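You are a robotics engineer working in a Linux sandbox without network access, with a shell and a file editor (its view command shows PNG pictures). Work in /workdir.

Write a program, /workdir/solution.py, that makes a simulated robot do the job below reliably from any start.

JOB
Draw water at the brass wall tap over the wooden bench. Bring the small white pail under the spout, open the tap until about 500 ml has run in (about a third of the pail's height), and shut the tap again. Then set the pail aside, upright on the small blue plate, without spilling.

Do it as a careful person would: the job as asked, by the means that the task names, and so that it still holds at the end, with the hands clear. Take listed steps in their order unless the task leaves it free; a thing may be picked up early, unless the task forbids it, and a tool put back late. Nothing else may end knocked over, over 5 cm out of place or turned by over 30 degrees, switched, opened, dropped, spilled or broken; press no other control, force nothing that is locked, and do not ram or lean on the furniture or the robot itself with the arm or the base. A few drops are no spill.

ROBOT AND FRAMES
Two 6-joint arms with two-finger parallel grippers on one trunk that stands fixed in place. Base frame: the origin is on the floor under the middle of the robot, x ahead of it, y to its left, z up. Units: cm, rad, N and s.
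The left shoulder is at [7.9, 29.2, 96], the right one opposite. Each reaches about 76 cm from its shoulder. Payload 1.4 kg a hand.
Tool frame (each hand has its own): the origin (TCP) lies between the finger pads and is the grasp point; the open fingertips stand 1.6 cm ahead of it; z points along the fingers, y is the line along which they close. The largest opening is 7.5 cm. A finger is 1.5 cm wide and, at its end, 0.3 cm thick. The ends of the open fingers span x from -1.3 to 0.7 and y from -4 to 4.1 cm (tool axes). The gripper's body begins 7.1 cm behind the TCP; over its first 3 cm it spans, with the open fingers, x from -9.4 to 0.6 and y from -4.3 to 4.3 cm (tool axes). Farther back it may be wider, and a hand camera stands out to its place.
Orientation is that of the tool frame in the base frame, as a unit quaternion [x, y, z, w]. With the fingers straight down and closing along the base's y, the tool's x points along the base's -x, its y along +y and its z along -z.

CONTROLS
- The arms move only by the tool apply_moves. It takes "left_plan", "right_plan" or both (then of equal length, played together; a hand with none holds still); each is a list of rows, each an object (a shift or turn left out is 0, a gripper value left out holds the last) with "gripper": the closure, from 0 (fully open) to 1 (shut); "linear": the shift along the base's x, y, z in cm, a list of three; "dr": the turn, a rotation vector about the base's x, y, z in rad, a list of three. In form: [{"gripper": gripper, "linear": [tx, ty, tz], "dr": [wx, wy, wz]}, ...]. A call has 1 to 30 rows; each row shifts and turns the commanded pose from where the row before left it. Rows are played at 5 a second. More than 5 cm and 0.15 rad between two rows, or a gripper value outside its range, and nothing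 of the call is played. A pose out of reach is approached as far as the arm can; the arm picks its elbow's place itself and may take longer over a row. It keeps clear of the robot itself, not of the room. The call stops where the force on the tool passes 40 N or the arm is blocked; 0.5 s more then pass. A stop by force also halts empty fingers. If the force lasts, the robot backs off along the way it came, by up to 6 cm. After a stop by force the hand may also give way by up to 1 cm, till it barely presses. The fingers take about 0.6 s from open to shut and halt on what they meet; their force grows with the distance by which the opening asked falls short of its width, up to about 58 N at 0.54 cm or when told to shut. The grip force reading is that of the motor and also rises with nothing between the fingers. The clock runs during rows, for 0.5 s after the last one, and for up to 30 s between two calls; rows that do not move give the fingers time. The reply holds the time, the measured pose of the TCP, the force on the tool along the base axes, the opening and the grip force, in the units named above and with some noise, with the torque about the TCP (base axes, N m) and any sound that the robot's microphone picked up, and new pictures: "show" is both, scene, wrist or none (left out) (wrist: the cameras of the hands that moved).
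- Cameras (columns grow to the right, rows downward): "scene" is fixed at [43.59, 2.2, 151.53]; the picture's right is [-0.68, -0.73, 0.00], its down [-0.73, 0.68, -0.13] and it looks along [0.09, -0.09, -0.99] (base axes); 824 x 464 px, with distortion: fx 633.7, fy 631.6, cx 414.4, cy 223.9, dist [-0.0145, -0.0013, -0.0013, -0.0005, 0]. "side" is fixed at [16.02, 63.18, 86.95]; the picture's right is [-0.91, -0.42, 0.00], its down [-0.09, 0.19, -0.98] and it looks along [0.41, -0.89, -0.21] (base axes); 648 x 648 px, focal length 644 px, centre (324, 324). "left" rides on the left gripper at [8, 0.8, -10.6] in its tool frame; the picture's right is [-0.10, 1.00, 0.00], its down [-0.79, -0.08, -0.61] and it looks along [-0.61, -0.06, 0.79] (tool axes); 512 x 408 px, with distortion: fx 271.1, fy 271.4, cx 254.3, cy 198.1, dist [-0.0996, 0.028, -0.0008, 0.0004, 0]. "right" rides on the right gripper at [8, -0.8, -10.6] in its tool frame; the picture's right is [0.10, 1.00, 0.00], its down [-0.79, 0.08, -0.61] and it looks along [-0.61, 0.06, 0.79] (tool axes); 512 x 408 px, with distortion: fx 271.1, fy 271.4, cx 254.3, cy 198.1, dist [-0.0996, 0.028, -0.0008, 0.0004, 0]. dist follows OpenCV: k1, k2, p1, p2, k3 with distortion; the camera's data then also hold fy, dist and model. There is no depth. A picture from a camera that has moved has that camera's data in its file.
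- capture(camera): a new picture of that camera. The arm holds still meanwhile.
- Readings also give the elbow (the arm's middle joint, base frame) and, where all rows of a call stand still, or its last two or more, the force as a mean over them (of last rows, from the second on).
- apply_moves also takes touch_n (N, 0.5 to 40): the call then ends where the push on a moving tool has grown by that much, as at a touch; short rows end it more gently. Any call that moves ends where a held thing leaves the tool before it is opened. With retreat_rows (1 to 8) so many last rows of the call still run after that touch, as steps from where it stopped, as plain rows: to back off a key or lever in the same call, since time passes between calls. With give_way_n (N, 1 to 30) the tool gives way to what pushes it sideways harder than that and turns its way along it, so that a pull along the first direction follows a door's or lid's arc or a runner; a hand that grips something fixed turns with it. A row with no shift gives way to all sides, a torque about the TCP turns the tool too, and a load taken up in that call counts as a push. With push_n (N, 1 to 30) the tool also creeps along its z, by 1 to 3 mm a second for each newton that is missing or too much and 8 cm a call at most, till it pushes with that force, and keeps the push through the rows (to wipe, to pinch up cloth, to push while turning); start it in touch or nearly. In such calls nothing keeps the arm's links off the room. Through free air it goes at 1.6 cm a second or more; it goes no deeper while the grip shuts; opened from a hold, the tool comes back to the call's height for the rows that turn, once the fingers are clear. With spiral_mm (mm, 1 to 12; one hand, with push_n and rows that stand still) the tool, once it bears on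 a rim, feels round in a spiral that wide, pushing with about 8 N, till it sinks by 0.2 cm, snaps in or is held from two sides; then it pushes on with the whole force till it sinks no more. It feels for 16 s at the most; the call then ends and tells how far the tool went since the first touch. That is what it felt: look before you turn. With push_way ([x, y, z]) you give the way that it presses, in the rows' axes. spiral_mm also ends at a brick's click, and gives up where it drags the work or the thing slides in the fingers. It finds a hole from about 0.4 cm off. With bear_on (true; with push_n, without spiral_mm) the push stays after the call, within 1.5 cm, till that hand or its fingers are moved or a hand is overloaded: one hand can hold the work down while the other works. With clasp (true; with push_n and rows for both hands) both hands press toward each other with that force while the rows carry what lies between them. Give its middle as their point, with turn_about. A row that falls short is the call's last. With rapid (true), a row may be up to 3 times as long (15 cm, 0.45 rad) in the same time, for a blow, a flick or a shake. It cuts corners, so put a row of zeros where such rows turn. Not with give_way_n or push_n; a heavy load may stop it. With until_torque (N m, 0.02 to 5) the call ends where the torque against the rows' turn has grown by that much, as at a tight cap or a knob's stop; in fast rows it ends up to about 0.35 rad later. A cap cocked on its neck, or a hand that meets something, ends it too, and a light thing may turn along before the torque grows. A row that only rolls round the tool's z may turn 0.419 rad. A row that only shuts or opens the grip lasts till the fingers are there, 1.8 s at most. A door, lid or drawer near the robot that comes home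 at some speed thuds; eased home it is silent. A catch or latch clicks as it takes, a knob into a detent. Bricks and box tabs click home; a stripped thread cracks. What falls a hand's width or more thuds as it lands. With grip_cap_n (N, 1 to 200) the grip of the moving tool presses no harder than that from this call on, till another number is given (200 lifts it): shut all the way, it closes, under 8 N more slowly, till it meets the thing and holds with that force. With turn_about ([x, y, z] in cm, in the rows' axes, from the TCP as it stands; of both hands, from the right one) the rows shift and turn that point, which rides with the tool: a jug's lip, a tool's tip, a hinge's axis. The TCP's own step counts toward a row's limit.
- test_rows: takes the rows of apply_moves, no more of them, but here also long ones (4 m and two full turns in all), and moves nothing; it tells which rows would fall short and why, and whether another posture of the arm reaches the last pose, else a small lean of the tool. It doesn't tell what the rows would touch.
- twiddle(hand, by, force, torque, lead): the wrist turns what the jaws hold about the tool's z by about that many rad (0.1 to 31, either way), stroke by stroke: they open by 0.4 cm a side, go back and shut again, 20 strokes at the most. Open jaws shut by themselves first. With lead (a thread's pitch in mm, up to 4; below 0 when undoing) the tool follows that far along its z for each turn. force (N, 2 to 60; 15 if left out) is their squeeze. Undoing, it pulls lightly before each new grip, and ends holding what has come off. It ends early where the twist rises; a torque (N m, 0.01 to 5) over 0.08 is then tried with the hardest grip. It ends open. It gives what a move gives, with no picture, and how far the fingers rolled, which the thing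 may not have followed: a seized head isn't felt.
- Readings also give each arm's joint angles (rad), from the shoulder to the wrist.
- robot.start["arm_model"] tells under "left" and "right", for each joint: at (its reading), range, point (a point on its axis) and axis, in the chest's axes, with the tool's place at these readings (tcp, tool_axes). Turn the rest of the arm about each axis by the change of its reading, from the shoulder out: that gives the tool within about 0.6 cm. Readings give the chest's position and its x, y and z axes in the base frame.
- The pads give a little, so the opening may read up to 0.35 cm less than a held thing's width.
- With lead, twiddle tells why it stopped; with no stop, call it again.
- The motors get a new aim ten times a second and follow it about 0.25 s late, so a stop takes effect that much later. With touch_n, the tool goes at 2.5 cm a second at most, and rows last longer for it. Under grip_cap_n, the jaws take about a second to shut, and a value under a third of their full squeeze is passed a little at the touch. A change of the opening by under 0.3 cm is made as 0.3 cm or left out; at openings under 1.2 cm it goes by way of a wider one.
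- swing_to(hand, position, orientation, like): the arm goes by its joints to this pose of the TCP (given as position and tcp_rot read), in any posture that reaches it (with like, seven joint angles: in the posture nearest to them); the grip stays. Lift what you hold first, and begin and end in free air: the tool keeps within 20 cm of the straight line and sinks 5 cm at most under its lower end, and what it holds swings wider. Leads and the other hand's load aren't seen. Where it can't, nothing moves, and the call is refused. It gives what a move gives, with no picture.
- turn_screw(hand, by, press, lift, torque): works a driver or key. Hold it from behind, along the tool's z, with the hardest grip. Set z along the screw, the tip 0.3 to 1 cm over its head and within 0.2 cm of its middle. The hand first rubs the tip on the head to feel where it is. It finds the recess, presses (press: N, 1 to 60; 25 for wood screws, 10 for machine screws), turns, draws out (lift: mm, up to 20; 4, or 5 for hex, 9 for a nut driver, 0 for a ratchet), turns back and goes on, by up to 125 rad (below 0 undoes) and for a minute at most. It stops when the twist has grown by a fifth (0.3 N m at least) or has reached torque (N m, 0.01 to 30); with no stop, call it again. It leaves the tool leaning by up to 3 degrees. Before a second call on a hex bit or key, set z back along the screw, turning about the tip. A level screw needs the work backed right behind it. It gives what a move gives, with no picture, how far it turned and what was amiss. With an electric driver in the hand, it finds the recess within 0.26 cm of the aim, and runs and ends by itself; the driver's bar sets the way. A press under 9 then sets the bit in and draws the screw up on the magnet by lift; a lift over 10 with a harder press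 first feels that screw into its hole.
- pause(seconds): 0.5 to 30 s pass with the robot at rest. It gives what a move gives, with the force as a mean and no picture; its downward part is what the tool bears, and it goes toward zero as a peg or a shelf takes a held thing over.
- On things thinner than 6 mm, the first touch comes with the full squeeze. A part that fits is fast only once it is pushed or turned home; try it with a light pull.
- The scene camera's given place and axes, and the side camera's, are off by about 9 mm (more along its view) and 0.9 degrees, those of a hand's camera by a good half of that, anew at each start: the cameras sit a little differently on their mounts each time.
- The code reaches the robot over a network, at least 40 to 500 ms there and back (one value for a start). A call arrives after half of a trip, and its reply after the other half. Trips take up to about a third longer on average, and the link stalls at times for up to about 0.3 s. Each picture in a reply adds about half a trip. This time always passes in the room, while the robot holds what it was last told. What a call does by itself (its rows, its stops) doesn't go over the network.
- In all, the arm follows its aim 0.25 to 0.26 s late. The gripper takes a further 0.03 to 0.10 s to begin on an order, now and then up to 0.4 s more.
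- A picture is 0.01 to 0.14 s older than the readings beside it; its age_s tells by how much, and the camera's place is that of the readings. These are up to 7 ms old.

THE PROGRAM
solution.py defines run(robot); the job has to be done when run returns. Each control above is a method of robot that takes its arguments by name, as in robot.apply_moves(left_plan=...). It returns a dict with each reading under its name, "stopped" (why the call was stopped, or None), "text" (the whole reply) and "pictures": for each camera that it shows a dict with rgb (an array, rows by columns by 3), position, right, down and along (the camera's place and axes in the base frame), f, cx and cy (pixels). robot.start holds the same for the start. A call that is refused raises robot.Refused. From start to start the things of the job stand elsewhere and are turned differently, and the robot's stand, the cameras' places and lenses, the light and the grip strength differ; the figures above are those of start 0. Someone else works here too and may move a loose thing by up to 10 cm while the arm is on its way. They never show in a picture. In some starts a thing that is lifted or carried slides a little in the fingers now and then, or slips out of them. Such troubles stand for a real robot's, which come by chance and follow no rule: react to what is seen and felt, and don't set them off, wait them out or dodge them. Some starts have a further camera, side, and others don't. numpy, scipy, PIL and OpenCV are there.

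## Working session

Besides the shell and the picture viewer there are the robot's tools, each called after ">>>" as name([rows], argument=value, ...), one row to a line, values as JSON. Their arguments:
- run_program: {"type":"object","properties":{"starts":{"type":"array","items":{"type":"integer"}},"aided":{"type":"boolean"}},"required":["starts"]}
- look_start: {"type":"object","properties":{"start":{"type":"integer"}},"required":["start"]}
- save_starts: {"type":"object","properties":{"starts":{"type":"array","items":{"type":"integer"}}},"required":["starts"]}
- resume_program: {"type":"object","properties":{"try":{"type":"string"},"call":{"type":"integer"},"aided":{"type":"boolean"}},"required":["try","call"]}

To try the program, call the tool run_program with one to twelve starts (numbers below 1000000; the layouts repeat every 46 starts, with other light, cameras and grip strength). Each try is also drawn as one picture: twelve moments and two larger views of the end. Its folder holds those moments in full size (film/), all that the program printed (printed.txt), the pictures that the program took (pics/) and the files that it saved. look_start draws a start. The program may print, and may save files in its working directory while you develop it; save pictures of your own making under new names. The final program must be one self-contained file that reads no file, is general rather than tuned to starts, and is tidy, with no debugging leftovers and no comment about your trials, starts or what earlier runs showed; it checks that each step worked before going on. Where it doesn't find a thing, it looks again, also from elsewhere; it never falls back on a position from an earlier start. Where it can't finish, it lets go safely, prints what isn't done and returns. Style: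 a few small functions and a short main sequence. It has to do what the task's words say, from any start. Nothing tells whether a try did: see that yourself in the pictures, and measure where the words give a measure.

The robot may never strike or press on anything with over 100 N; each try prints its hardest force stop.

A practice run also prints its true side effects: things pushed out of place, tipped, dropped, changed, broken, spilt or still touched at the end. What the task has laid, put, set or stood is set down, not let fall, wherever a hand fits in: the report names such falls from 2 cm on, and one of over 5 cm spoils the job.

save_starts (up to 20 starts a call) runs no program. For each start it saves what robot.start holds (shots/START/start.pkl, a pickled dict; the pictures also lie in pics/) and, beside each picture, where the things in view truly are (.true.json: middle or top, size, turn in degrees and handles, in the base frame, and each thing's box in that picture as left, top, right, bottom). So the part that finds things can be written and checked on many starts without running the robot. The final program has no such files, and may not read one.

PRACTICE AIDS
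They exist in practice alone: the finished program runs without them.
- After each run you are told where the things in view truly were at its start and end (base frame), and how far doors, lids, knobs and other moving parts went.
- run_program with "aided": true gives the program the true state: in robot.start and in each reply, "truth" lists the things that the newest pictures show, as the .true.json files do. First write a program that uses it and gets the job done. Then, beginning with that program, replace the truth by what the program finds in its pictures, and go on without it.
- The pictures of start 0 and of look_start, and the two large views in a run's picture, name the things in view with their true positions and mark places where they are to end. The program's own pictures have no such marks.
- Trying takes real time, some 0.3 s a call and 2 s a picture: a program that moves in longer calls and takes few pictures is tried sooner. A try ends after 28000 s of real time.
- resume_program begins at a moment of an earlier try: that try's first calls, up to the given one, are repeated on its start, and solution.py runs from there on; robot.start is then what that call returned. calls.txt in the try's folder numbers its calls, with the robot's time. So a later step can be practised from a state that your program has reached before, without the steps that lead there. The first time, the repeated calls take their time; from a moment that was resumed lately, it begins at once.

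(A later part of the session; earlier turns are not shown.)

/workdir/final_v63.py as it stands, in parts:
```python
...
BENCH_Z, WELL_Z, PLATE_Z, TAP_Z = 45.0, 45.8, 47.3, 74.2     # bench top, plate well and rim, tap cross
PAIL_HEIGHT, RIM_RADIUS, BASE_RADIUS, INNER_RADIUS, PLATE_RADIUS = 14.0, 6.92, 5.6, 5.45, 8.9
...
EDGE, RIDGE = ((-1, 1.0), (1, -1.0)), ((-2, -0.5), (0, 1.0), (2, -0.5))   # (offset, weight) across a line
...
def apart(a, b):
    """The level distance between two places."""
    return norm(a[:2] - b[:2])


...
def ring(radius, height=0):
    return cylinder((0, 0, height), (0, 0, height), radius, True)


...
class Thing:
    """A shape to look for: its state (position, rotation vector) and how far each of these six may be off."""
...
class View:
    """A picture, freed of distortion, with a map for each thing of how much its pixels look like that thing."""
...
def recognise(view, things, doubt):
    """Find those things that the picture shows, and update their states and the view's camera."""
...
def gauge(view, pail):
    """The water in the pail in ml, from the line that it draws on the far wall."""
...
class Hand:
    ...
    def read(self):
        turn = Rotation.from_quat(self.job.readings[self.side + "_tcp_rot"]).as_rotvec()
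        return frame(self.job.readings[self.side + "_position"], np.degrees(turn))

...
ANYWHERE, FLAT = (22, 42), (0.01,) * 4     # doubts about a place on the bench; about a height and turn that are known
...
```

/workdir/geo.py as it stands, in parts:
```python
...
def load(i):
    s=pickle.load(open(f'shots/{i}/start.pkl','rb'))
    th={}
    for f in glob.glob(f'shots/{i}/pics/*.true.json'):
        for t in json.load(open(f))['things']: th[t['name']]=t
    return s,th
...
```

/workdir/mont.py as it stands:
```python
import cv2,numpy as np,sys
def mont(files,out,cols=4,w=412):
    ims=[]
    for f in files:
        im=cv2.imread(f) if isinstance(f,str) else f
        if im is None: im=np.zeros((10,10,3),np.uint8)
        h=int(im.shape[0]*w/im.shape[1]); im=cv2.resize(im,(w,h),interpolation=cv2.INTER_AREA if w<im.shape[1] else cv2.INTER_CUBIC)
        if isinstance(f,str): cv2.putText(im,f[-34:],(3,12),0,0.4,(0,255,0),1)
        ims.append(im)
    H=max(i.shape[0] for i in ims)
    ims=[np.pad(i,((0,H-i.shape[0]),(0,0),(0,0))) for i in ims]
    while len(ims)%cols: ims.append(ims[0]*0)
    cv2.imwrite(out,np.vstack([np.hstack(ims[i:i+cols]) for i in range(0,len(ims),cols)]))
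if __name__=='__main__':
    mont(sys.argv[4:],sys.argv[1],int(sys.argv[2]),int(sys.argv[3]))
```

>>> run_program(starts=[6016,6018,6025,6013,6012,6014,6015,6017,6019,6020,6021,6022])

```text
start 6016: the program ran to its end; ended at 306 s after 175 calls; force stops 0; side effects: none; picture: runs/063_start6016/film.png
truly, at the start (base frame, cm): small berry pail middle [34.9, -33.6, 52.0], turned 14.0 degrees; side plate middle [47.3, -3.5, 46.2], turned -50.0 degrees; shower flow control middle [58.9, -22.5, 104.0], turned to 0.0 degrees (shut 0.0, open 90.0); shower heat control middle [58.9, -47.5, 104.0], turned to 0.0 degrees (shut 0.0, open 180.0); tap head middle [59.1, 0.0, 73.5], turned to 0.0 degrees (shut 0.0, open 85.0)
truly, at the end (base frame, cm): small berry pail middle [48.0, -4.4, 53.0], turned 58.0 degrees; side plate middle [47.9, -4.2, 46.2], turned -49.0 degrees; shower flow control middle [58.9, -22.5, 104.0], turned to 0.0 degrees (shut 0.0, open 90.0); shower heat control middle [58.9, -47.5, 104.0], turned to 0.0 degrees (shut 0.0, open 180.0); tap head middle [59.1, 0.0, 73.5], turned to -0.0 degrees (shut 0.0, open 85.0)
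truly, parts that move: shower flow control turns from 0 (shut) to 90 (open) degrees: 0 at the start, 0 to 0 on the way, 0 at the end; shower heat control turns from 0 (shut) to 180 (open) degrees: 0 at the start, 0 to 0 on the way, 0 at the end; tap head turns from 0 (shut) to 85 (open) degrees: 0 at the start, 0 to 31.6 on the way, -0 at the end
Done: the pail stands on the plate with about 492 ml.

start 6018: the program ran to its end; ended at 407 s after 252 calls; force stops 0; side effects: none; picture: runs/063_start6018/film.png
truly, at the start (base frame, cm): small berry pail middle [38.0, -40.5, 52.0], turned -123.0 degrees; side plate middle [43.1, 9.0, 46.2], turned -154.0 degrees; shower flow control middle [58.9, -22.5, 104.0], turned to 0.0 degrees (shut 0.0, open 90.0); tap head middle [59.1, 0.0, 73.5], turned to 0.0 degrees (shut 0.0, open 85.0)
truly, at the end (base frame, cm): small berry pail middle [43.3, 8.7, 52.7], turned -74.0 degrees; side plate middle [43.2, 8.9, 46.2], turned -154.0 degrees; shower flow control middle [58.9, -22.5, 104.0], turned to 0.0 degrees (shut 0.0, open 90.0); tap head middle [59.1, 0.0, 73.5], turned to -0.0 degrees (shut 0.0, open 85.0)
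truly, parts that move: shower flow control turns from 0 (shut) to 90 (open) degrees: 0 at the start, 0 to 0 on the way, 0 at the end; tap head turns from 0 (shut) to 85 (open) degrees: 0 at the start, 0 to 31.2 on the way, -0 at the end
Setback: the pail has slid too far in the fingers.
Done: the pail stands on the plate with about 501 ml.

start 6025: the program ran to its end; ended at 326 s after 195 calls; force stops 0; side effects: none; picture: runs/063_start6025/film.png
truly, at the start (base frame, cm): small berry pail middle [32.1, -33.0, 52.0], turned 0.0 degrees; side plate middle [41.2, -4.1, 46.2], turned -166.0 degrees; shower flow control middle [58.9, -22.5, 104.0], turned to 0.0 degrees (shut 0.0, open 90.0); shower heat control middle [58.9, -47.5, 104.0], turned to 0.0 degrees (shut 0.0, open 180.0); tap head middle [59.1, 0.0, 73.5], turned to 0.0 degrees (shut 0.0, open 85.0)
truly, at the end (base frame, cm): small berry pail middle [42.0, -5.6, 52.9], turned 33.0 degrees; side plate middle [41.9, -5.4, 46.2], turned -164.0 degrees; shower flow control middle [58.9, -22.5, 104.0], turned to 0.0 degrees (shut 0.0, open 90.0); shower heat control middle [58.9, -47.5, 104.0], turned to 0.0 degrees (shut 0.0, open 180.0); tap head middle [59.1, 0.0, 73.5], turned to -0.0 degrees (shut 0.0, open 85.0)
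truly, parts that move: shower flow control turns from 0 (shut) to 90 (open) degrees: 0 at the start, 0 to 0 on the way, 0 at the end; shower heat control turns from 0 (shut) to 180 (open) degrees: 0 at the start, 0 to 0 on the way, 0 at the end; tap head turns from 0 (shut) to 85 (open) degrees: 0 at the start, 0 to 31.2 on the way, -0 at the end
Done: the pail stands on the plate with about 508 ml.

start 6013: the program ran to its end; ended at 334 s after 182 calls; force stops 0; side effects: none; picture: runs/063_start6013/film.png
truly, at the start (base frame, cm): small berry pail middle [45.4, -39.5, 52.0], turned 101.0 degrees; side plate middle [51.1, 1.8, 46.2], turned 75.0 degrees; shower flow control middle [63.9, -27.5, 104.0], turned to 0.0 degrees (shut 0.0, open 90.0); tap head middle [64.1, -5.0, 73.5], turned to 0.0 degrees (shut 0.0, open 85.0); shower heat control middle [63.9, -52.5, 104.0], turned to 0.0 degrees (shut 0.0, open 180.0)
truly, at the end (base frame, cm): small berry pail middle [53.1, -0.1, 52.7], turned 146.0 degrees; side plate middle [52.8, 0.0, 46.2], turned 72.0 degrees; shower flow control middle [63.9, -27.5, 104.0], turned to 0.0 degrees (shut 0.0, open 90.0); tap head middle [64.1, -5.0, 73.5], turned to -0.0 degrees (shut 0.0, open 85.0); shower heat control middle [63.9, -52.5, 104.0], turned to 0.0 degrees (shut 0.0, open 180.0)
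truly, parts that move: shower flow control turns from 0 (shut) to 90 (open) degrees: 0 at the start, 0 to 0 on the way, 0 at the end; tap head turns from 0 (shut) to 85 (open) degrees: 0 at the start, 0 to 31.4 on the way, -0 at the end; shower heat control turns from 0 (shut) to 180 (open) degrees: 0 at the start, 0 to 0 on the way, 0 at the end
Done: the pail stands on the plate with about 503 ml.

start 6012: the program ran to its end; ended at 342 s after 185 calls; force stops 0; side effects: none; picture: runs/063_start6012/film.png
truly, at the start (base frame, cm): small berry pail middle [45.8, -22.8, 52.0], turned 28.0 degrees; side plate middle [46.0, 6.0, 46.2], turned 152.0 degrees; shower flow control middle [58.9, -22.5, 104.0], turned to 0.0 degrees (shut 0.0, open 90.0); tap head middle [59.1, 0.0, 73.5], turned to 0.0 degrees (shut 0.0, open 85.0); shower heat control middle [58.9, -47.5, 104.0], turned to 0.0 degrees (shut 0.0, open 180.0)
truly, at the end (base frame, cm): small berry pail middle [46.2, 5.7, 52.7], turned 83.0 degrees; side plate middle [46.1, 5.9, 46.2], turned 152.0 degrees; shower flow control middle [58.9, -22.5, 104.0], turned to 0.0 degrees (shut 0.0, open 90.0); shower heat control middle [58.9, -47.5, 104.0], turned to 0.0 degrees (shut 0.0, open 180.0); tap head middle [59.1, 0.0, 73.5], turned to -0.0 degrees (shut 0.0, open 85.0)
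truly, parts that move: shower flow control turns from 0 (shut) to 90 (open) degrees: 0 at the start, 0 to 0 on the way, 0 at the end; tap head turns from 0 (shut) to 85 (open) degrees: 0 at the start, 0 to 30.8 on the way, -0 at the end; shower heat control turns from 0 (shut) to 180 (open) degrees: 0 at the start, 0 to 0 on the way, 0 at the end
Done: the pail stands on the plate with about 503 ml.

start 6014: the program ran to its end; ended at 325 s after 197 calls; force stops 0; side effects: none; picture: runs/063_start6014/film.png
truly, at the start (base frame, cm): small berry pail middle [50.3, -22.6, 52.0], turned 167.0 degrees; side plate middle [47.9, -0.6, 46.2], turned -94.0 degrees; shower flow control middle [63.9, -27.5, 104.0], turned to 0.0 degrees (shut 0.0, open 90.0); tap head middle [64.1, -5.0, 73.5], turned to 0.0 degrees (shut 0.0, open 85.0)
truly, at the end (base frame, cm): small berry pail middle [49.0, -1.6, 52.7], turned -169.0 degrees; side plate middle [48.8, -1.4, 46.2], turned -93.0 degrees; shower flow control middle [63.9, -27.5, 104.0], turned to 0.0 degrees (shut 0.0, open 90.0)
truly, parts that move: shower flow control turns from 0 (shut) to 90 (open) degrees: 0 at the start, 0 to 0 on the way, 0 at the end; tap head turns from 0 (shut) to 85 (open) degrees: 0 at the start, 0 to 32.6 on the way, -0 at the end
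Setback: the pail is not where it was.
Done: the pail stands on the plate with about 508 ml.

start 6015: the program ran to its end; ended at 285 s after 170 calls; force stops 0; side effects: none; picture: runs/063_start6015/film.png
truly, at the start (base frame, cm): small berry pail middle [48.2, -22.9, 52.0], turned 135.0 degrees; side plate middle [38.8, 18.9, 46.2], turned 87.0 degrees; shower flow control middle [63.9, -22.5, 104.0], turned to 0.0 degrees (shut 0.0, open 90.0); tap head middle [64.1, 0.0, 73.5], turned to 0.0 degrees (shut 0.0, open 85.0); shower heat control middle [63.9, -47.5, 104.0], turned to 0.0 degrees (shut 0.0, open 180.0)
truly, at the end (base frame, cm): small berry pail middle [39.4, 17.7, 53.0], turned 160.0 degrees; side plate middle [39.3, 18.1, 46.2], turned 89.0 degrees; shower flow control middle [63.9, -22.5, 104.0], turned to 0.0 degrees (shut 0.0, open 90.0); shower heat control middle [63.9, -47.5, 104.0], turned to 0.0 degrees (shut 0.0, open 180.0)
truly, parts that move: shower flow control turns from 0 (shut) to 90 (open) degrees: 0 at the start, 0 to 0 on the way, 0 at the end; tap head turns from 0 (shut) to 85 (open) degrees: 0 at the start, 0 to 32.2 on the way, -0 at the end; shower heat control turns from 0 (shut) to 180 (open) degrees: 0 at the start, 0 to 0 on the way, 0 at the end
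Done: the pail stands on the plate with about 499 ml.

start 6017: the program ran to its end; ended at 307 s after 168 calls; force stops 0; side effects: none; picture: runs/063_start6017/film.png
truly, at the start (base frame, cm): small berry pail middle [49.7, -19.8, 52.0], turned -5.0 degrees; side plate middle [46.5, 7.1, 46.2], turned -80.0 degrees; shower flow control middle [63.9, -27.5, 104.0], turned to 0.0 degrees (shut 0.0, open 90.0); tap head middle [64.1, -5.0, 73.5], turned to 0.0 degrees (shut 0.0, open 85.0)
truly, at the end (base frame, cm): small berry pail middle [46.2, 6.9, 52.7], turned 20.0 degrees; side plate middle [46.1, 7.1, 46.2], turned -80.0 degrees; shower flow control middle [63.9, -27.5, 104.0], turned to 0.0 degrees (shut 0.0, open 90.0); tap head middle [64.1, -5.0, 73.5], turned to -0.0 degrees (shut 0.0, open 85.0); shower heat control middle [63.9, -52.5, 104.0], turned to 0.0 degrees (shut 0.0, open 180.0)
truly, parts that move: shower flow control turns from 0 (shut) to 90 (open) degrees: 0 at the start, 0 to 0 on the way, 0 at the end; tap head turns from 0 (shut) to 85 (open) degrees: 0 at the start, 0 to 30.6 on the way, -0 at the end; shower heat control turns from 0 (shut) to 180 (open) degrees: 0 at the start, 0 to 0 on the way, 0 at the end
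Done: the pail stands on the plate with about 503 ml.

start 6019: the program ran to its end; ended at 339 s after 161 calls; force stops 0; side effects: none; picture: runs/063_start6019/film.png
truly, at the start (base frame, cm): small berry pail middle [54.0, -23.2, 52.0], turned 11.0 degrees; side plate middle [41.8, 12.5, 46.2], turned 55.0 degrees; shower flow control middle [63.9, -22.5, 104.0], turned to 0.0 degrees (shut 0.0, open 90.0); tap head middle [64.1, 0.0, 73.5], turned to 0.0 degrees (shut 0.0, open 85.0); shower heat control middle [63.9, -47.5, 104.0], turned to 0.0 degrees (shut 0.0, open 180.0)
truly, at the end (base frame, cm): small berry pail middle [42.6, 11.3, 52.9], turned 36.0 degrees; side plate middle [42.6, 11.5, 46.2], turned 56.0 degrees; shower flow control middle [63.9, -22.5, 104.0], turned to 0.0 degrees (shut 0.0, open 90.0); shower heat control middle [63.9, -47.5, 104.0], turned to 0.0 degrees (shut 0.0, open 180.0)
truly, parts that move: shower flow control turns from 0 (shut) to 90 (open) degrees: 0 at the start, 0 to 0 on the way, 0 at the end; tap head turns from 0 (shut) to 85 (open) degrees: 0 at the start, 0 to 31.4 on the way, -0 at the end; shower heat control turns from 0 (shut) to 180 (open) degrees: 0 at the start, 0 to 0 on the way, 0 at the end
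Done: the pail stands on the plate with about 490 ml.

start 6020: the program ran to its end; ended at 369 s after 200 calls; force stops 1, the hardest at 45 N; side effects: none; picture: runs/063_start6020/film.png
truly, at the start (base frame, cm): small berry pail middle [49.7, -22.3, 52.0], turned 149.0 degrees; side plate middle [40.2, 1.3, 46.2], turned -111.0 degrees; shower flow control middle [63.9, -22.5, 104.0], turned to 0.0 degrees (shut 0.0, open 90.0); tap head middle [64.1, 0.0, 73.5], turned to 0.0 degrees (shut 0.0, open 85.0)
truly, at the end (base frame, cm): small berry pail middle [40.5, 1.4, 52.7], turned 157.0 degrees; side plate middle [40.6, 1.2, 46.2], turned -102.0 degrees; shower flow control middle [63.9, -22.5, 104.0], turned to 0.0 degrees (shut 0.0, open 90.0); shower heat control middle [63.9, -47.5, 104.0], turned to 0.0 degrees (shut 0.0, open 180.0)
truly, parts that move: shower flow control turns from 0 (shut) to 90 (open) degrees: 0 at the start, 0 to 0 on the way, 0 at the end; tap head turns from 0 (shut) to 85 (open) degrees: 0 at the start, 0 to 30.7 on the way, -0 at the end; shower heat control turns from 0 (shut) to 180 (open) degrees: 0 at the start, 0 to 0 on the way, 0 at the end
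Done: the pail stands on the plate with about 496 ml.

start 6021: the program ran to its end; ended at 368 s after 194 calls; force stops 0; side effects: none; picture: runs/063_start6021/film.png
truly, at the start (base frame, cm): small berry pail middle [54.5, -32.8, 52.0], turned 49.0 degrees; side plate middle [53.7, 9.9, 46.2], turned -32.0 degrees; shower flow control middle [68.9, -22.5, 104.0], turned to 0.0 degrees (shut 0.0, open 90.0); tap head middle [69.1, 0.0, 73.5], turned to 0.0 degrees (shut 0.0, open 85.0)
truly, at the end (base frame, cm): small berry pail middle [53.5, 9.6, 52.7], turned 96.0 degrees; side plate middle [53.6, 9.6, 46.2], turned -28.0 degrees; shower flow control middle [68.9, -22.5, 104.0], turned to 0.0 degrees (shut 0.0, open 90.0)
truly, parts that move: shower flow control turns from 0 (shut) to 90 (open) degrees: 0 at the start, 0 to 0 on the way, 0 at the end; tap head turns from 0 (shut) to 85 (open) degrees: 0 at the start, 0 to 30.8 on the way, -0 at the end; shower heat control turns from 0 (shut) to 180 (open) degrees: 0 at the start, 0 to 0 on the way, 0 at the end
Done: the pail stands on the plate with about 508 ml.

start 6022: the program ran to its end; ended at 320 s after 171 calls; force stops 0; side effects: none; picture: runs/063_start6022/film.png
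truly, at the start (base frame, cm): small berry pail middle [42.6, -17.0, 52.0], turned -115.0 degrees; side plate middle [53.2, 17.7, 46.2], turned -171.0 degrees; shower flow control middle [63.9, -17.5, 104.0], turned to 0.0 degrees (shut 0.0, open 90.0); tap head middle [64.1, 5.0, 73.5], turned to 0.0 degrees (shut 0.0, open 85.0); shower heat control middle [63.9, -42.5, 104.0], turned to 0.0 degrees (shut 0.0, open 180.0)
truly, at the end (base frame, cm): small berry pail middle [53.8, 17.1, 52.7], turned -98.0 degrees; side plate middle [53.7, 17.3, 46.2], turned -170.0 degrees; shower flow control middle [63.9, -17.5, 104.0], turned to 0.0 degrees (shut 0.0, open 90.0); shower heat control middle [63.9, -42.5, 104.0], turned to 0.0 degrees (shut 0.0, open 180.0)
truly, parts that move: shower flow control turns from 0 (shut) to 90 (open) degrees: 0 at the start, 0 to 0 on the way, 0 at the end; tap head turns from 0 (shut) to 85 (open) degrees: 0 at the start, 0 to 30.1 on the way, -0 at the end; shower heat control turns from 0 (shut) to 180 (open) degrees: 0 at the start, 0 to 0 on the way, 0 at the end
Done: the pail stands on the plate with about 506 ml.
```

```bash
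cd /workdir && f=""; for s in 6016 6018 6025 6013 6012 6014 6015 6017 6019 6020 6021 6022; do f="$f $(ls runs/063_start$s/pics/*right.png | tail -1)"; done; echo $f; python mont.py v/a.png 4 400 $f
```

```text
runs/063_start6016/pics/209_right.png runs/063_start6018/pics/291_right.png runs/063_start6025/pics/228_right.png runs/063_start6013/pics/217_right.png runs/063_start6012/pics/218_right.png runs/063_start6014/pics/231_right.png runs/063_start6015/pics/201_right.png runs/063_start6017/pics/200_right.png runs/063_start6019/pics/196_right.png runs/063_start6020/pics/236_right.png runs/063_start6021/pics/230_right.png runs/063_start6022/pics/204_right.png
```

View /workdir/v/a.png

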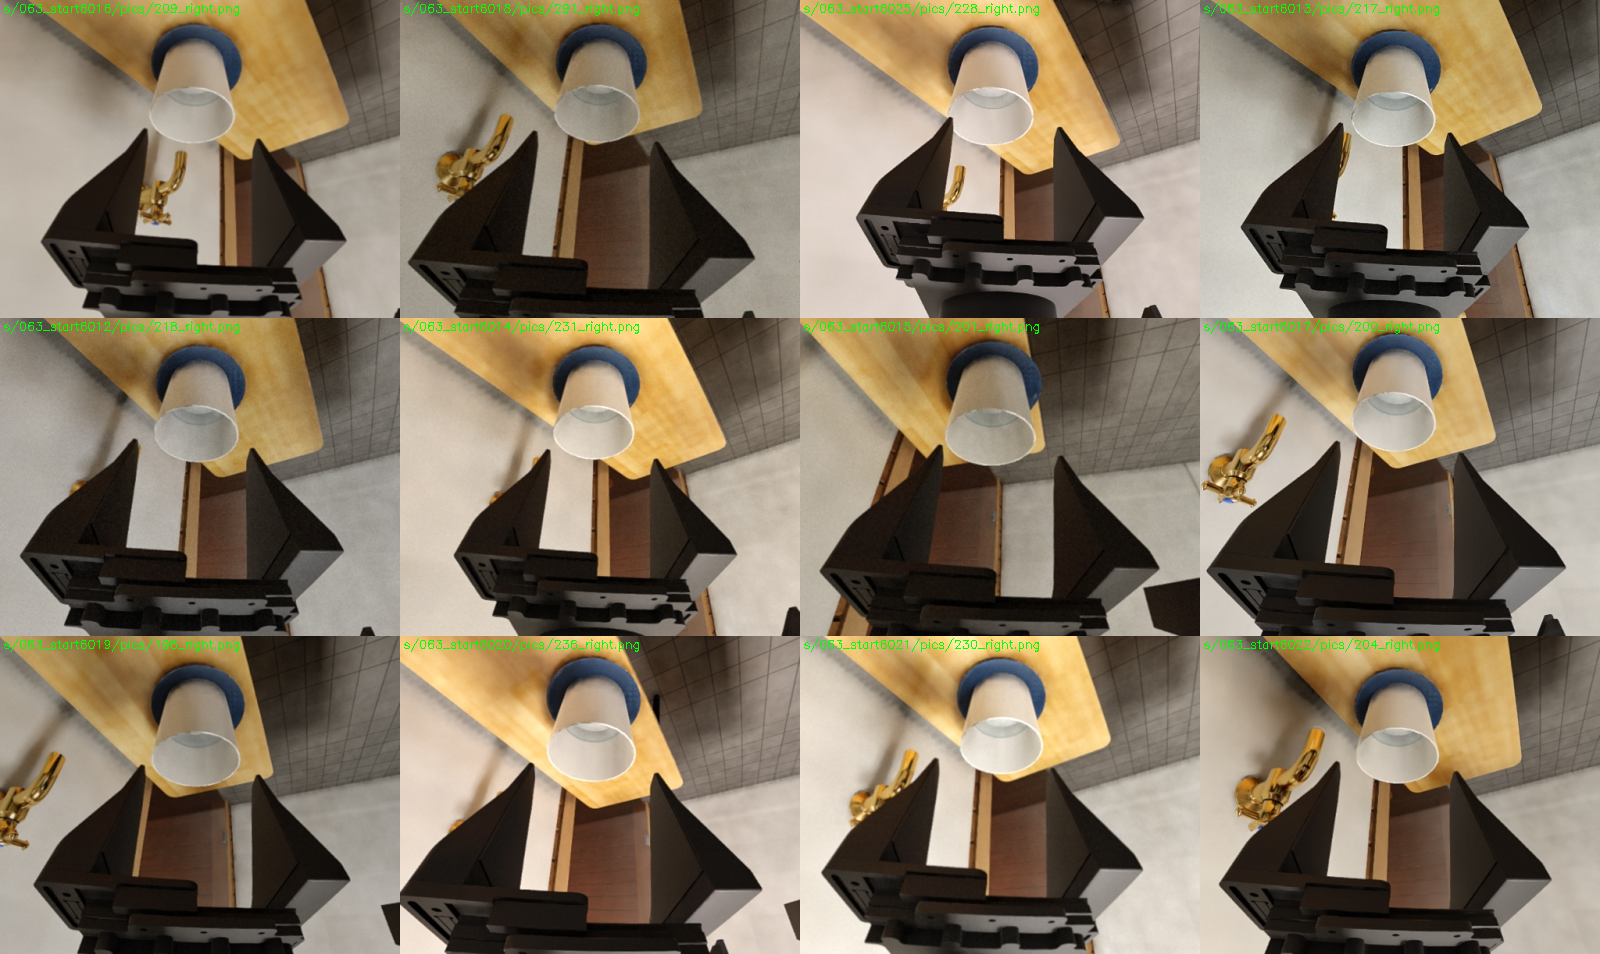

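```bash
cd /workdir && cat > wchk.py <<'EOF'
import sys,glob,json,numpy as np
from PIL import Image
from final_v63 import *
for d in sorted(glob.glob('runs/%s_start*'%sys.argv[1])):
    f=sorted(glob.glob(d+'/pics/*right.png'),key=lambda p:int(p.split('/')[-1].split('_')[0]))[-1]
    p=json.load(open(f[:-4]+'.json')); p['rgb']=np.array(Image.open(f).convert('RGB'))
    cam=np.eye(4); cam[:3,:3]=Rotation.from_matrix(np.transpose([p['right'],p['down'],p['along']])).as_matrix(); cam[:3,3]=p['position']
    v=View(p,cam); a=np.array(p['along']); c=cam[:3,3]+a*(55-cam[2,3])/a[2]
    plate=Thing("plate",[ring(PLATE_RADIUS)],EDGE,(c[0]-8,c[1]-5,PLATE_Z),(20,20,*FLAT))
    pail=Thing("pail",[ring(RIM_RADIUS)],RIDGE,(c[0]-8,c[1]-5,59.8),(20,20,0.4,1,1,0.01))
    seen=recognise(v,[plate,pail],[1]*3+[4]*3); g=gauge(v,pail)
    h=next(l for l in np.arange(0.5,12,0.01) if np.pi*(INNER_RADIUS+1.32/14*l/2)**2*(l-0.5)>=g)
    print(d[5:],[t.name for t in seen],'off %.1f'%apart(pail.at,plate.at),'line at %.1f of 14 cm, %.0f ml'%(h,g),'|',open(d+'/printed.txt').read().strip().split('\n')[-1][-14:])
EOF
python wchk.py 063; python wchk.py 057; awk '{d=$2-p; p=$2; printf "%s:%.1f ", $1, d}' runs/063_start6020/calls.txt; ls runs/063_start6020/pics | grep png | tr '\n' ' '
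```

```text
063_start6012 ['plate', 'pail'] off 0.5 line at 5.4 of 14 cm, 501 ml |  about 503 ml.
063_start6013 ['plate', 'pail'] off 0.5 line at 5.5 of 14 cm, 512 ml |  about 503 ml.
063_start6014 ['plate', 'pail'] off 0.6 line at 5.3 of 14 cm, 484 ml |  about 508 ml.
063_start6015 ['plate', 'pail'] off 0.3 line at 5.7 of 14 cm, 534 ml |  about 499 ml.
063_start6016 ['plate', 'pail'] off 0.3 line at 5.5 of 14 cm, 512 ml |  about 492 ml.
063_start6017 ['plate', 'pail'] off 0.5 line at 5.4 of 14 cm, 501 ml |  about 503 ml.
063_start6018 ['plate', 'pail'] off 0.4 line at 5.5 of 14 cm, 512 ml |  about 501 ml.
063_start6019 ['plate', 'pail'] off 0.4 line at 5.4 of 14 cm, 495 ml |  about 490 ml.
063_start6020 ['plate', 'pail'] off 0.9 line at 5.2 of 14 cm, 473 ml |  about 496 ml.
063_start6021 ['plate', 'pail'] off 0.4 line at 5.5 of 14 cm, 506 ml |  about 508 ml.
063_start6022 ['plate', 'pail'] off 0.4 line at 5.4 of 14 cm, 495 ml |  about 506 ml.
063_start6025 ['plate', 'pail'] off 0.5 line at 5.5 of 14 cm, 512 ml |  about 508 ml.
057_start6000 ['plate', 'pail'] off 0.4 line at 5.5 of 14 cm, 506 ml |  about 494 ml.
057_start6001 ['plate', 'pail'] off 0.4 line at 5.5 of 14 cm, 512 ml |  about 510 ml.
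057_start6002 ['plate', 'pail'] off 0.5 line at 5.2 of 14 cm, 473 ml |  about 490 ml.
057_start6003 ['plate', 'pail'] off 0.7 line at 5.6 of 14 cm, 518 ml |  about 513 ml.
057_start6004 ['plate', 'pail'] off 0.5 line at 5.4 of 14 cm, 501 ml |  about 510 ml.
057_start6005 ['plate', 'pail'] off 0.6 line at 5.3 of 14 cm, 490 ml |  about 510 ml.
057_start6006 ['plate', 'pail'] off 0.5 line at 5.6 of 14 cm, 518 ml |  about 510 ml.
057_start6007 ['plate', 'pail'] off 0.4 line at 5.6 of 14 cm, 523 ml |  about 503 ml.
057_start6008 ['plate', 'pail'] off 0.4 line at 5.4 of 14 cm, 501 ml |  about 503 ml.
057_start6009 ['plate', 'pail'] off 0.3 line at 5.5 of 14 cm, 506 ml |  about 506 ml.
057_start6010 [] off 0.0 line at 0.5 of 14 cm, 0 ml |  on the plate.
057_start6011 ['plate', 'pail'] off 0.4 line at 5.5 of 14 cm, 506 ml |  about 499 ml.
1:2.4 2:2.2 3:0.8 4:3.5 5:1.0 6:2.8 7:0.8 8:2.4 9:0.8 10:4.3 11:1.2 12:1.4 13:1.4 14:1.9 15:1.8 16:1.6 17:1.6 18:1.4 19:1.6 20:1.6 21:1.7 22:1.6 23:1.2 24:1.4 25:1.5 26:1.4 27:1.4 28:1.4 29:1.4 30:1.5 31:1.4 32:1.4 33:1.6 34:1.6 35:3.5 36:1.6 37:1.0 38:2.2 39:1.0 40:4.6 41:1.1 42:1.0 43:2.6 44:0.8 45:2.7 46:0.8 47:2.7 48:0.8 49:4.1 50:1.3 51:1.4 52:1.4 53:1.4 54:1.6 55:1.4 56:1.4 57:1.4 58:2.1 59:1.8 60:1.8 61:2.8 62:0.8 63:2.0 64:0.8 65:2.4 66:1.2 67:0.8 68:2.2 69:0.9 70:2.2 71:0.8 72:2.5 73:1.9 74:1.2 75:0.8 76:2.0 77:0.9 78:2.6 79:1.8 80:1.2 81:1.0 82:1.6 83:3.7 84:0.7 85:1.5 86:0.8 87:1.8 88:1.2 89:2.2 90:0.9 91:2.0 92:1.8 93:1.8 94:1.9 95:1.8 96:2.6 97:1.2 98:1.0 99:2.3 100:1.1 101:3.2 102:0.8 103:2.4 104:0.8 105:1.9 106:3.6 107:0.8 108:1.5 109:0.8 110:1.8 111:1.2 112:2.1 113:2.2 114:1.2 115:1.1 116:2.2 117:1.0 118:3.2 119:0.8 120:2.4 121:0.8 122:1.8 123:3.6 124:0.8 125:1.5 126:0.8 127:1.8 128:1.2 129:2.3 130:0.8 131:2.0 132:1.8 133:2.8 134:1.2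 135:1.0 136:2.2 137:1.0 138:3.2 139:0.8 140:3.3 141:2.4 142:2.5 143:2.4 144:2.2 145:2.6 146:2.2 147:2.4 148:1.4 149:0.8 150:1.5 151:3.3 152:2.2 153:2.4 154:2.7 155:2.8 156:2.6 157:0.8 158:3.1 159:2.4 160:0.9 161:3.0 162:2.6 163:0.8 164:2.8 165:2.2 166:2.3 167:0.9 168:2.9 169:2.4 170:2.5 171:1.2 172:0.8 173:3.3 174:2.9 175:2.4 176:2.6 177:2.6 178:2.7 179:2.6 180:2.8 181:2.2 182:2.8 183:2.2 184:2.2 185:0.9 186:2.6 187:2.2 188:2.3 189:0.9 190:3.7 191:2.4 192:1.0 193:2.2 194:1.2 195:1.0 196:3.6 197:1.3 198:0.8 199:1.8 200:3.2 000_left.png 000_right.png 000_scene.png 000_side.png 003_right.png 009_right.png 011_right.png 056_left.png 059_left.png 061_left.png 079_right.png 082_right.png 085_right.png 088_right.png 090_right.png 095_right.png 097_right.png 102_right.png 106_right.png 108_right.png 113_right.png 127_right.png 130_right.png 133_right.png 135_right.png 147_right.png 149_right.png 153_right.png 155_right.png 159_right.png 170_right.png 181_right.png 182_right.png 190_right.png 194_right.png 197_right.png 202_right.png 207_right.png 222_right.png 227_right.png 236_right.png 
```

View /workdir/runs/063_start6020/film.png

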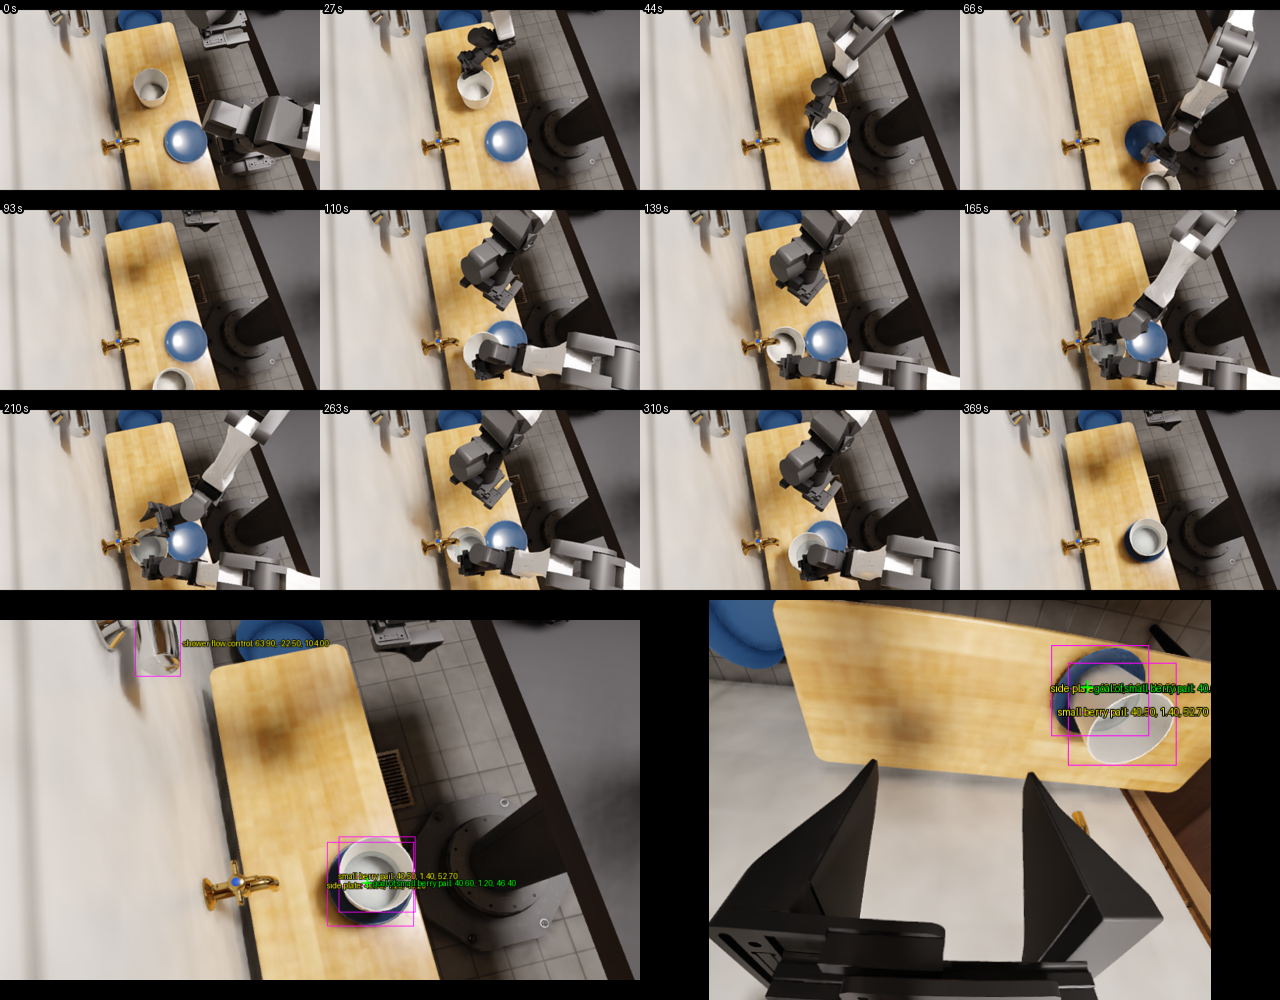

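```bash
cd /workdir && cat > solution.py <<'EOF'
def run(robot):
    print(robot.start['text'][:1500], robot.start['stopped'])
    for c in ('right', 'scene'): robot.capture(camera=c)
EOF
```

```text
(no output)
```

>>> resume_program(try="063_start6020", call=171)

```text
start 6020: the program ran to its end; ended at 306 s after 2 calls; force stops 1, the hardest at 45 N; side effects: small berry pail is still touched; picture: runs/064_start6020/film.png
truly, at the start (base frame, cm): small berry pail middle [49.7, -22.3, 52.0], turned 149.0 degrees; side plate middle [40.2, 1.3, 46.2], turned -111.0 degrees; shower flow control middle [63.9, -22.5, 104.0], turned to 0.0 degrees (shut 0.0, open 90.0); tap head middle [64.1, 0.0, 73.5], turned to 0.0 degrees (shut 0.0, open 85.0)
truly, at the end (base frame, cm): small berry pail middle [49.0, 7.0, 57.2], turned -174.0 degrees; side plate middle [40.2, 1.3, 46.2], turned -111.0 degrees; tap head middle [64.1, 0.0, 73.5], turned to -0.0 degrees (shut 0.0, open 85.0); shower flow control middle [63.9, -22.5, 104.0], turned to 0.0 degrees (shut 0.0, open 90.0); dining bench middle [49.0, -8.6, 22.5], turned -90.0 degrees
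truly, parts that move: shower flow control turns from 0 (shut) to 90 (open) degrees: 0 at the start, 0 to 0 on the way, 0 at the end; tap head turns from 0 (shut) to 85 (open) degrees: 0 at the start, 0 to 30.7 on the way, -0 at the end; shower heat control turns from 0 (shut) to 180 (open) degrees: 0 at the start, 0 to 0 on the way, 0 at the end
clock: 306.1
left_position: [51.64, 12.21, 62.2]
left_tcp_rot: [0.005, 0.935, 0.086, 0.344]
left_ft_force: [1.1, -1.6, -7.5]
left_moment: [0.26, -0.11, 0.02]
left_grip_width: 0.82
left_finger_force: 56.8
left_joint angles: [0.496, 1.208, 0.0, 1.644, -0.291, 2.032, 0.344]
left_elbow: [29.51, 17.29, 105.4]
right_position: [44.35, -8.6, 87.32]
right_tcp_rot: [-0.364, 0.913, 0.098, 0.156]
right_ft_force: [5.7, 2.9, 0.5]
right_moment: [-0.03, -0.01, -0.05]
right_grip_width: 7.5
right_finger_force: 0.0
right_joint angles: [0.473, 0.552, 0.0, 1.546, 0.709, 1.407, -0.257]
right_elbow: [20.1, -22.79, 118.49]
right joints allow a turn about the tool's z of: [2.443, -1.745]
chest position: [0.01, -0.02, 96.01]
chest axes: [[1.0, 0.0, -0.0001], [0.0, 1.0, 0.0], [0.0001, 0.0, 1.0]]
stops so far: 1, the hardest at 45 N None
```

```bash
cd /workdir && cp final_v63.py solution.py
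```

```text
(no output)
```

```bash
cd /workdir && cat > exp_txt.py <<'EOF'
def run(robot):
    print('\n'.join(l for l in robot.start['text'].split('\n') if not l.startswith(('chest', 'left_joint', 'right_joint', 'left_elbow', 'right_elbow')))[:1200], robot.start['stopped'])
EOF
cp exp_txt.py solution.py; python mont.py v/a.png 4 400 $(for n in 127 133 135 147 149 153 155 159 170 181 182 190; do echo runs/063_start6020/pics/${n}_right.png; done)
```

```text
(no output)
```

>>> resume_program(try="063_start6020", call=148)

```text
start 6020: the program ran to its end; ended at 257 s after 0 calls; force stops 1, the hardest at 45 N; side effects: small berry pail is still touched; picture: runs/065_start6020/film.png
truly, at the start (base frame, cm): small berry pail middle [49.7, -22.3, 52.0], turned 149.0 degrees; side plate middle [40.2, 1.3, 46.2], turned -111.0 degrees; shower flow control middle [63.9, -22.5, 104.0], turned to 0.0 degrees (shut 0.0, open 90.0); tap head middle [64.1, 0.0, 73.5], turned to 0.0 degrees (shut 0.0, open 85.0)
truly, at the end (base frame, cm): small berry pail middle [55.6, 1.9, 54.4], turned 175.0 degrees; side plate middle [40.2, 1.3, 46.2], turned -111.0 degrees; tap head middle [64.1, 0.0, 73.5], turned to -0.0 degrees (shut 0.0, open 85.0); dining bench middle [49.0, -8.6, 22.5], turned -90.0 degrees; shower flow control middle [63.9, -22.5, 104.0], turned to 0.0 degrees (shut 0.0, open 90.0); shower heat control middle [63.9, -47.5, 104.0], turned to 0.0 degrees (shut 0.0, open 180.0)
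truly, parts that move: shower flow control turns from 0 (shut) to 90 (open) degrees: 0 at the start, 0 to 0 on the way, 0 at the end; tap head turns from 0 (shut) to 85 (open) degrees: 0 at the start, 0 to 30.7 on the way, -0 at the end; shower heat control turns from 0 (shut) to 180 (open) degrees: 0 at the start, 0 to 0 on the way, 0 at the end
clock: 257.0
left_position: [58.29, 7.58, 58.36]
left_tcp_rot: [0.027, 0.898, -0.052, 0.435]
left_ft_force: [1.1, -1.1, -7.9]
left_moment: [0.27, -0.15, 0.03]
left_grip_width: 0.82
left_finger_force: 56.8
right_position: [46.61, -9.92, 87.1]
right_tcp_rot: [-0.34, 0.921, 0.088, 0.168]
right_ft_force: [-5.7, -1.3, -0.5]
right_moment: [0.02, -0.07, -0.08]
right_grip_width: 7.5
right_finger_force: 0.0
right joints allow a turn about the tool's z of: [2.269, -1.745]
stops so far: 1, the hardest at 45 N None
```

```bash
cd /workdir && cp final_v63.py solution.py
```

```text
(no output)
```

View /workdir/v/a.png

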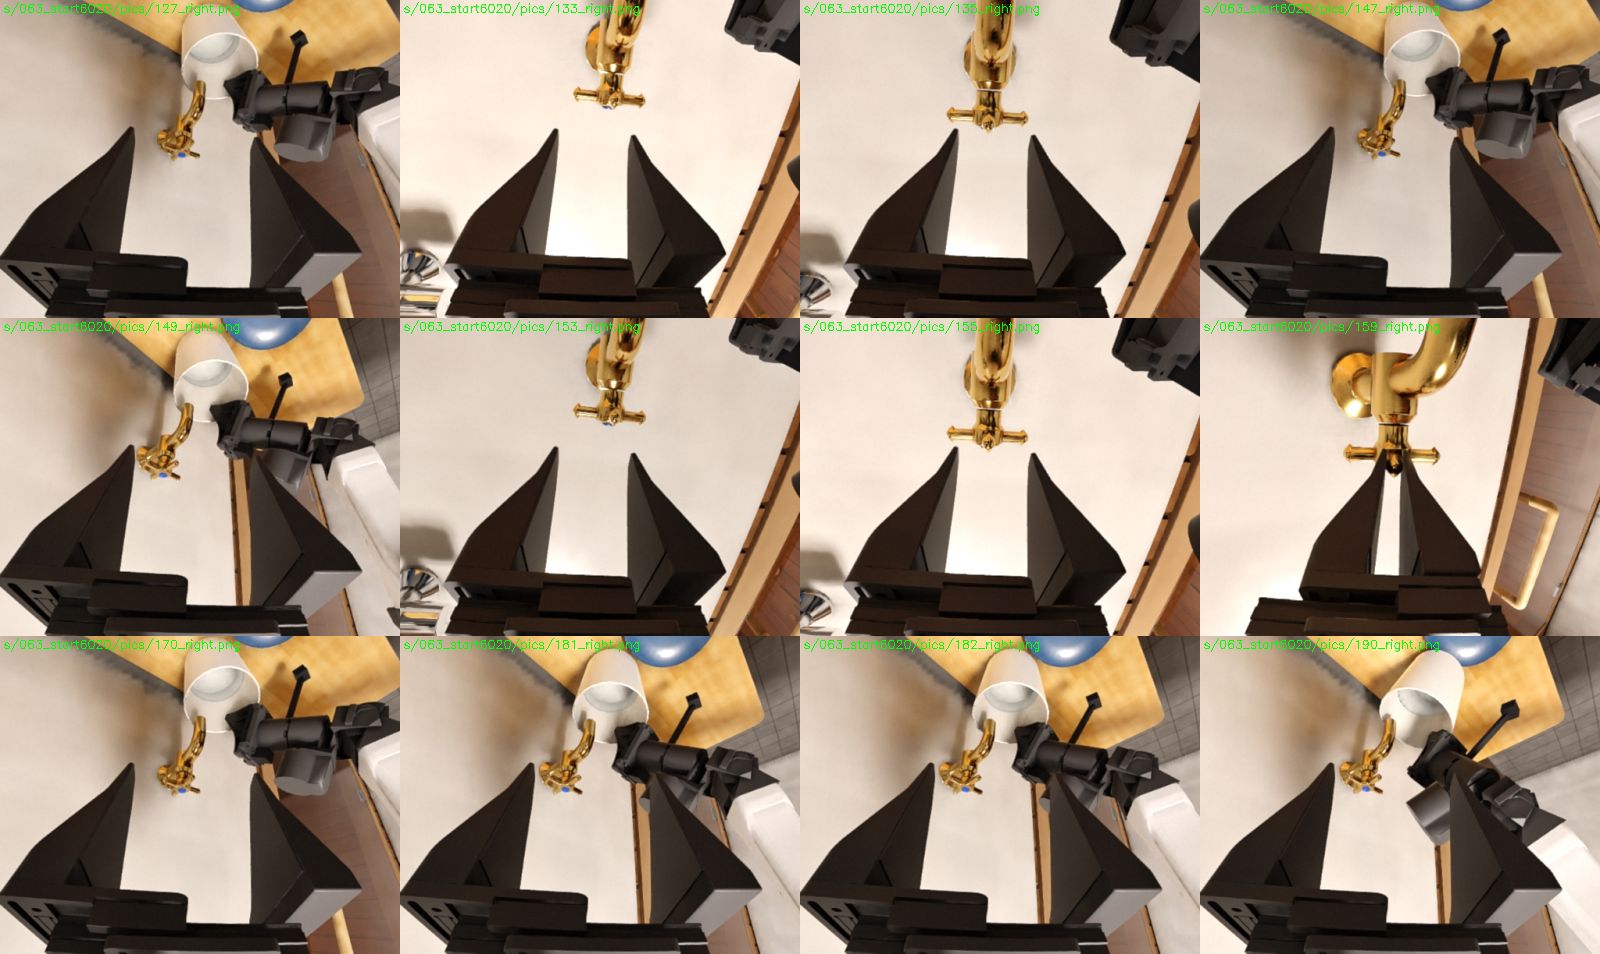

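```bash
cd /workdir && cp exp_txt.py solution.py
```

```text
(no output)
```

>>> resume_program(try="063_start6020", call=96)

```text
start 6020: the program ran to its end; ended at 164 s after 0 calls; force stops 0; side effects: small berry pail is still touched; bib head is still touched; picture: runs/066_start6020/film.png
truly, at the start (base frame, cm): small berry pail middle [49.7, -22.3, 52.0], turned 149.0 degrees; side plate middle [40.2, 1.3, 46.2], turned -111.0 degrees; shower flow control middle [63.9, -22.5, 104.0], turned to 0.0 degrees (shut 0.0, open 90.0); tap head middle [64.1, 0.0, 73.5], turned to 0.0 degrees (shut 0.0, open 85.0)
truly, at the end (base frame, cm): small berry pail middle [56.9, 1.1, 53.7], turned 168.0 degrees; side plate middle [40.2, 1.3, 46.2], turned -111.0 degrees; tap head middle [64.1, 0.0, 73.5], turned to -0.0 degrees (shut 0.0, open 85.0); dining bench middle [49.0, -8.6, 22.5], turned -90.0 degrees; shower flow control middle [63.9, -22.5, 104.0], turned to 0.0 degrees (shut 0.0, open 90.0)
truly, parts that move: shower flow control turns from 0 (shut) to 90 (open) degrees: 0 at the start, 0 to 0 on the way, 0 at the end; tap head turns from 0 (shut) to 85 (open) degrees: 0 at the start, 0 to 30.7 on the way, -0 at the end; shower heat control turns from 0 (shut) to 180 (open) degrees: 0 at the start, 0 to 0 on the way, 0 at the end
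clock: 163.6
left_position: [59.7, 6.97, 57.08]
left_tcp_rot: [0.059, 0.855, -0.13, 0.499]
left_ft_force: [-0.7, -0.4, -1.3]
left_moment: [0.08, -0.16, 0.01]
left_grip_width: 0.82
left_finger_force: 56.8
right_position: [60.5, 0.28, 73.88]
right_tcp_rot: [0.022, 0.819, -0.015, 0.573]
right_ft_force: [-9.7, -7.6, 6.7]
right_moment: [0.11, -0.16, 0.66]
right_grip_width: 1.09
right_finger_force: 56.9
right joints allow a turn about the tool's z of: [0.698, -0.698] None
```

>>> resume_program(try="063_start6020", call=113)

```text
start 6020: the program ran to its end; ended at 192 s after 0 calls; force stops 1, the hardest at 45 N; side effects: small berry pail is still touched; bib head is still touched; picture: runs/067_start6020/film.png
truly, at the start (base frame, cm): small berry pail middle [49.7, -22.3, 52.0], turned 149.0 degrees; side plate middle [40.2, 1.3, 46.2], turned -111.0 degrees; shower flow control middle [63.9, -22.5, 104.0], turned to 0.0 degrees (shut 0.0, open 90.0); tap head middle [64.1, 0.0, 73.5], turned to 0.0 degrees (shut 0.0, open 85.0)
truly, at the end (base frame, cm): small berry pail middle [56.1, 1.6, 52.7], turned 168.0 degrees; side plate middle [40.2, 1.3, 46.2], turned -111.0 degrees; tap head middle [64.1, 0.0, 73.5], turned to -0.0 degrees (shut 0.0, open 85.0); dining bench middle [49.0, -8.6, 22.5], turned -90.0 degrees; shower flow control middle [63.9, -22.5, 104.0], turned to 0.0 degrees (shut 0.0, open 90.0)
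truly, parts that move: shower flow control turns from 0 (shut) to 90 (open) degrees: 0 at the start, 0 to 0 on the way, 0 at the end; tap head turns from 0 (shut) to 85 (open) degrees: 0 at the start, 0 to 22.3 on the way, -0 at the end
clock: 192.3
left_position: [58.96, 7.39, 56.05]
left_tcp_rot: [0.063, 0.863, -0.122, 0.486]
left_ft_force: [-1.1, -0.1, 0.0]
left_moment: [0.15, 0.16, 0.04]
left_grip_width: 0.82
left_finger_force: 56.8
right_position: [60.63, 0.3, 74.01]
right_tcp_rot: [0.024, 0.814, -0.021, 0.58]
right_ft_force: [-10.5, -8.3, 7.3]
right_moment: [0.08, -0.13, 0.71]
right_grip_width: 1.09
right_finger_force: 56.9
right joints allow a turn about the tool's z of: [0.698, -0.873]
stops so far: 1, the hardest at 45 N None
```

```bash
cd /workdir && cp final_v63.py solution.py
```

```text
(no output)
```

```bash
cd /workdir && awk '{d=$2-p; p=$2; printf "%s:%.1f%s ", $1, d, ($4=="pause"?"P":"")}' runs/063_start6020/calls.txt | tr ' ' '\n' | sed -n 76,142p | tr '\n' ' '; echo; for n in 095 097 102 106 108 113 127 130 133 135 147 149 153 155 159 170; do python -c "
import json;d=json.load(open('runs/063_start6020/pics/${n}_right.json'));print('$n',{k:d[k] for k in d if k in ('time_s','clock','age_s','t')})"; done; python mont.py v/a.png 4 400 $(for n in 097 102 106 108 113 127 130 133; do echo runs/063_start6020/pics/${n}_right.png; done)
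```

```text
76:2.0 77:0.9 78:2.6 79:1.8 80:1.2 81:1.0 82:1.6 83:3.7 84:0.7 85:1.5 86:0.8 87:1.8 88:1.2 89:2.2 90:0.9 91:2.0P 92:1.8P 93:1.8P 94:1.9P 95:1.8P 96:2.6 97:1.2 98:1.0 99:2.3 100:1.1 101:3.2 102:0.8 103:2.4 104:0.8 105:1.9 106:3.6 107:0.8 108:1.5 109:0.8 110:1.8 111:1.2 112:2.1 113:2.2 114:1.2 115:1.1 116:2.2 117:1.0 118:3.2 119:0.8 120:2.4 121:0.8 122:1.8 123:3.6 124:0.8 125:1.5 126:0.8 127:1.8 128:1.2 129:2.3 130:0.8 131:2.0P 132:1.8P 133:2.8 134:1.2 135:1.0 136:2.2 137:1.0 138:3.2 139:0.8 140:3.3 141:2.4 142:2.5 
095 {'age_s': 0.045}
097 {'age_s': 0.052}
102 {'age_s': 0.04}
106 {'age_s': 0.033}
108 {'age_s': 0.048}
113 {'age_s': 0.034}
127 {'age_s': 0.038}
130 {'age_s': 0.024}
133 {'age_s': 0.023}
135 {'age_s': 0.025}
147 {'age_s': 0.027}
149 {'age_s': 0.053}
153 {'age_s': 0.045}
155 {'age_s': 0.043}
159 {'age_s': 0.043}
170 {'age_s': 0.05}
```

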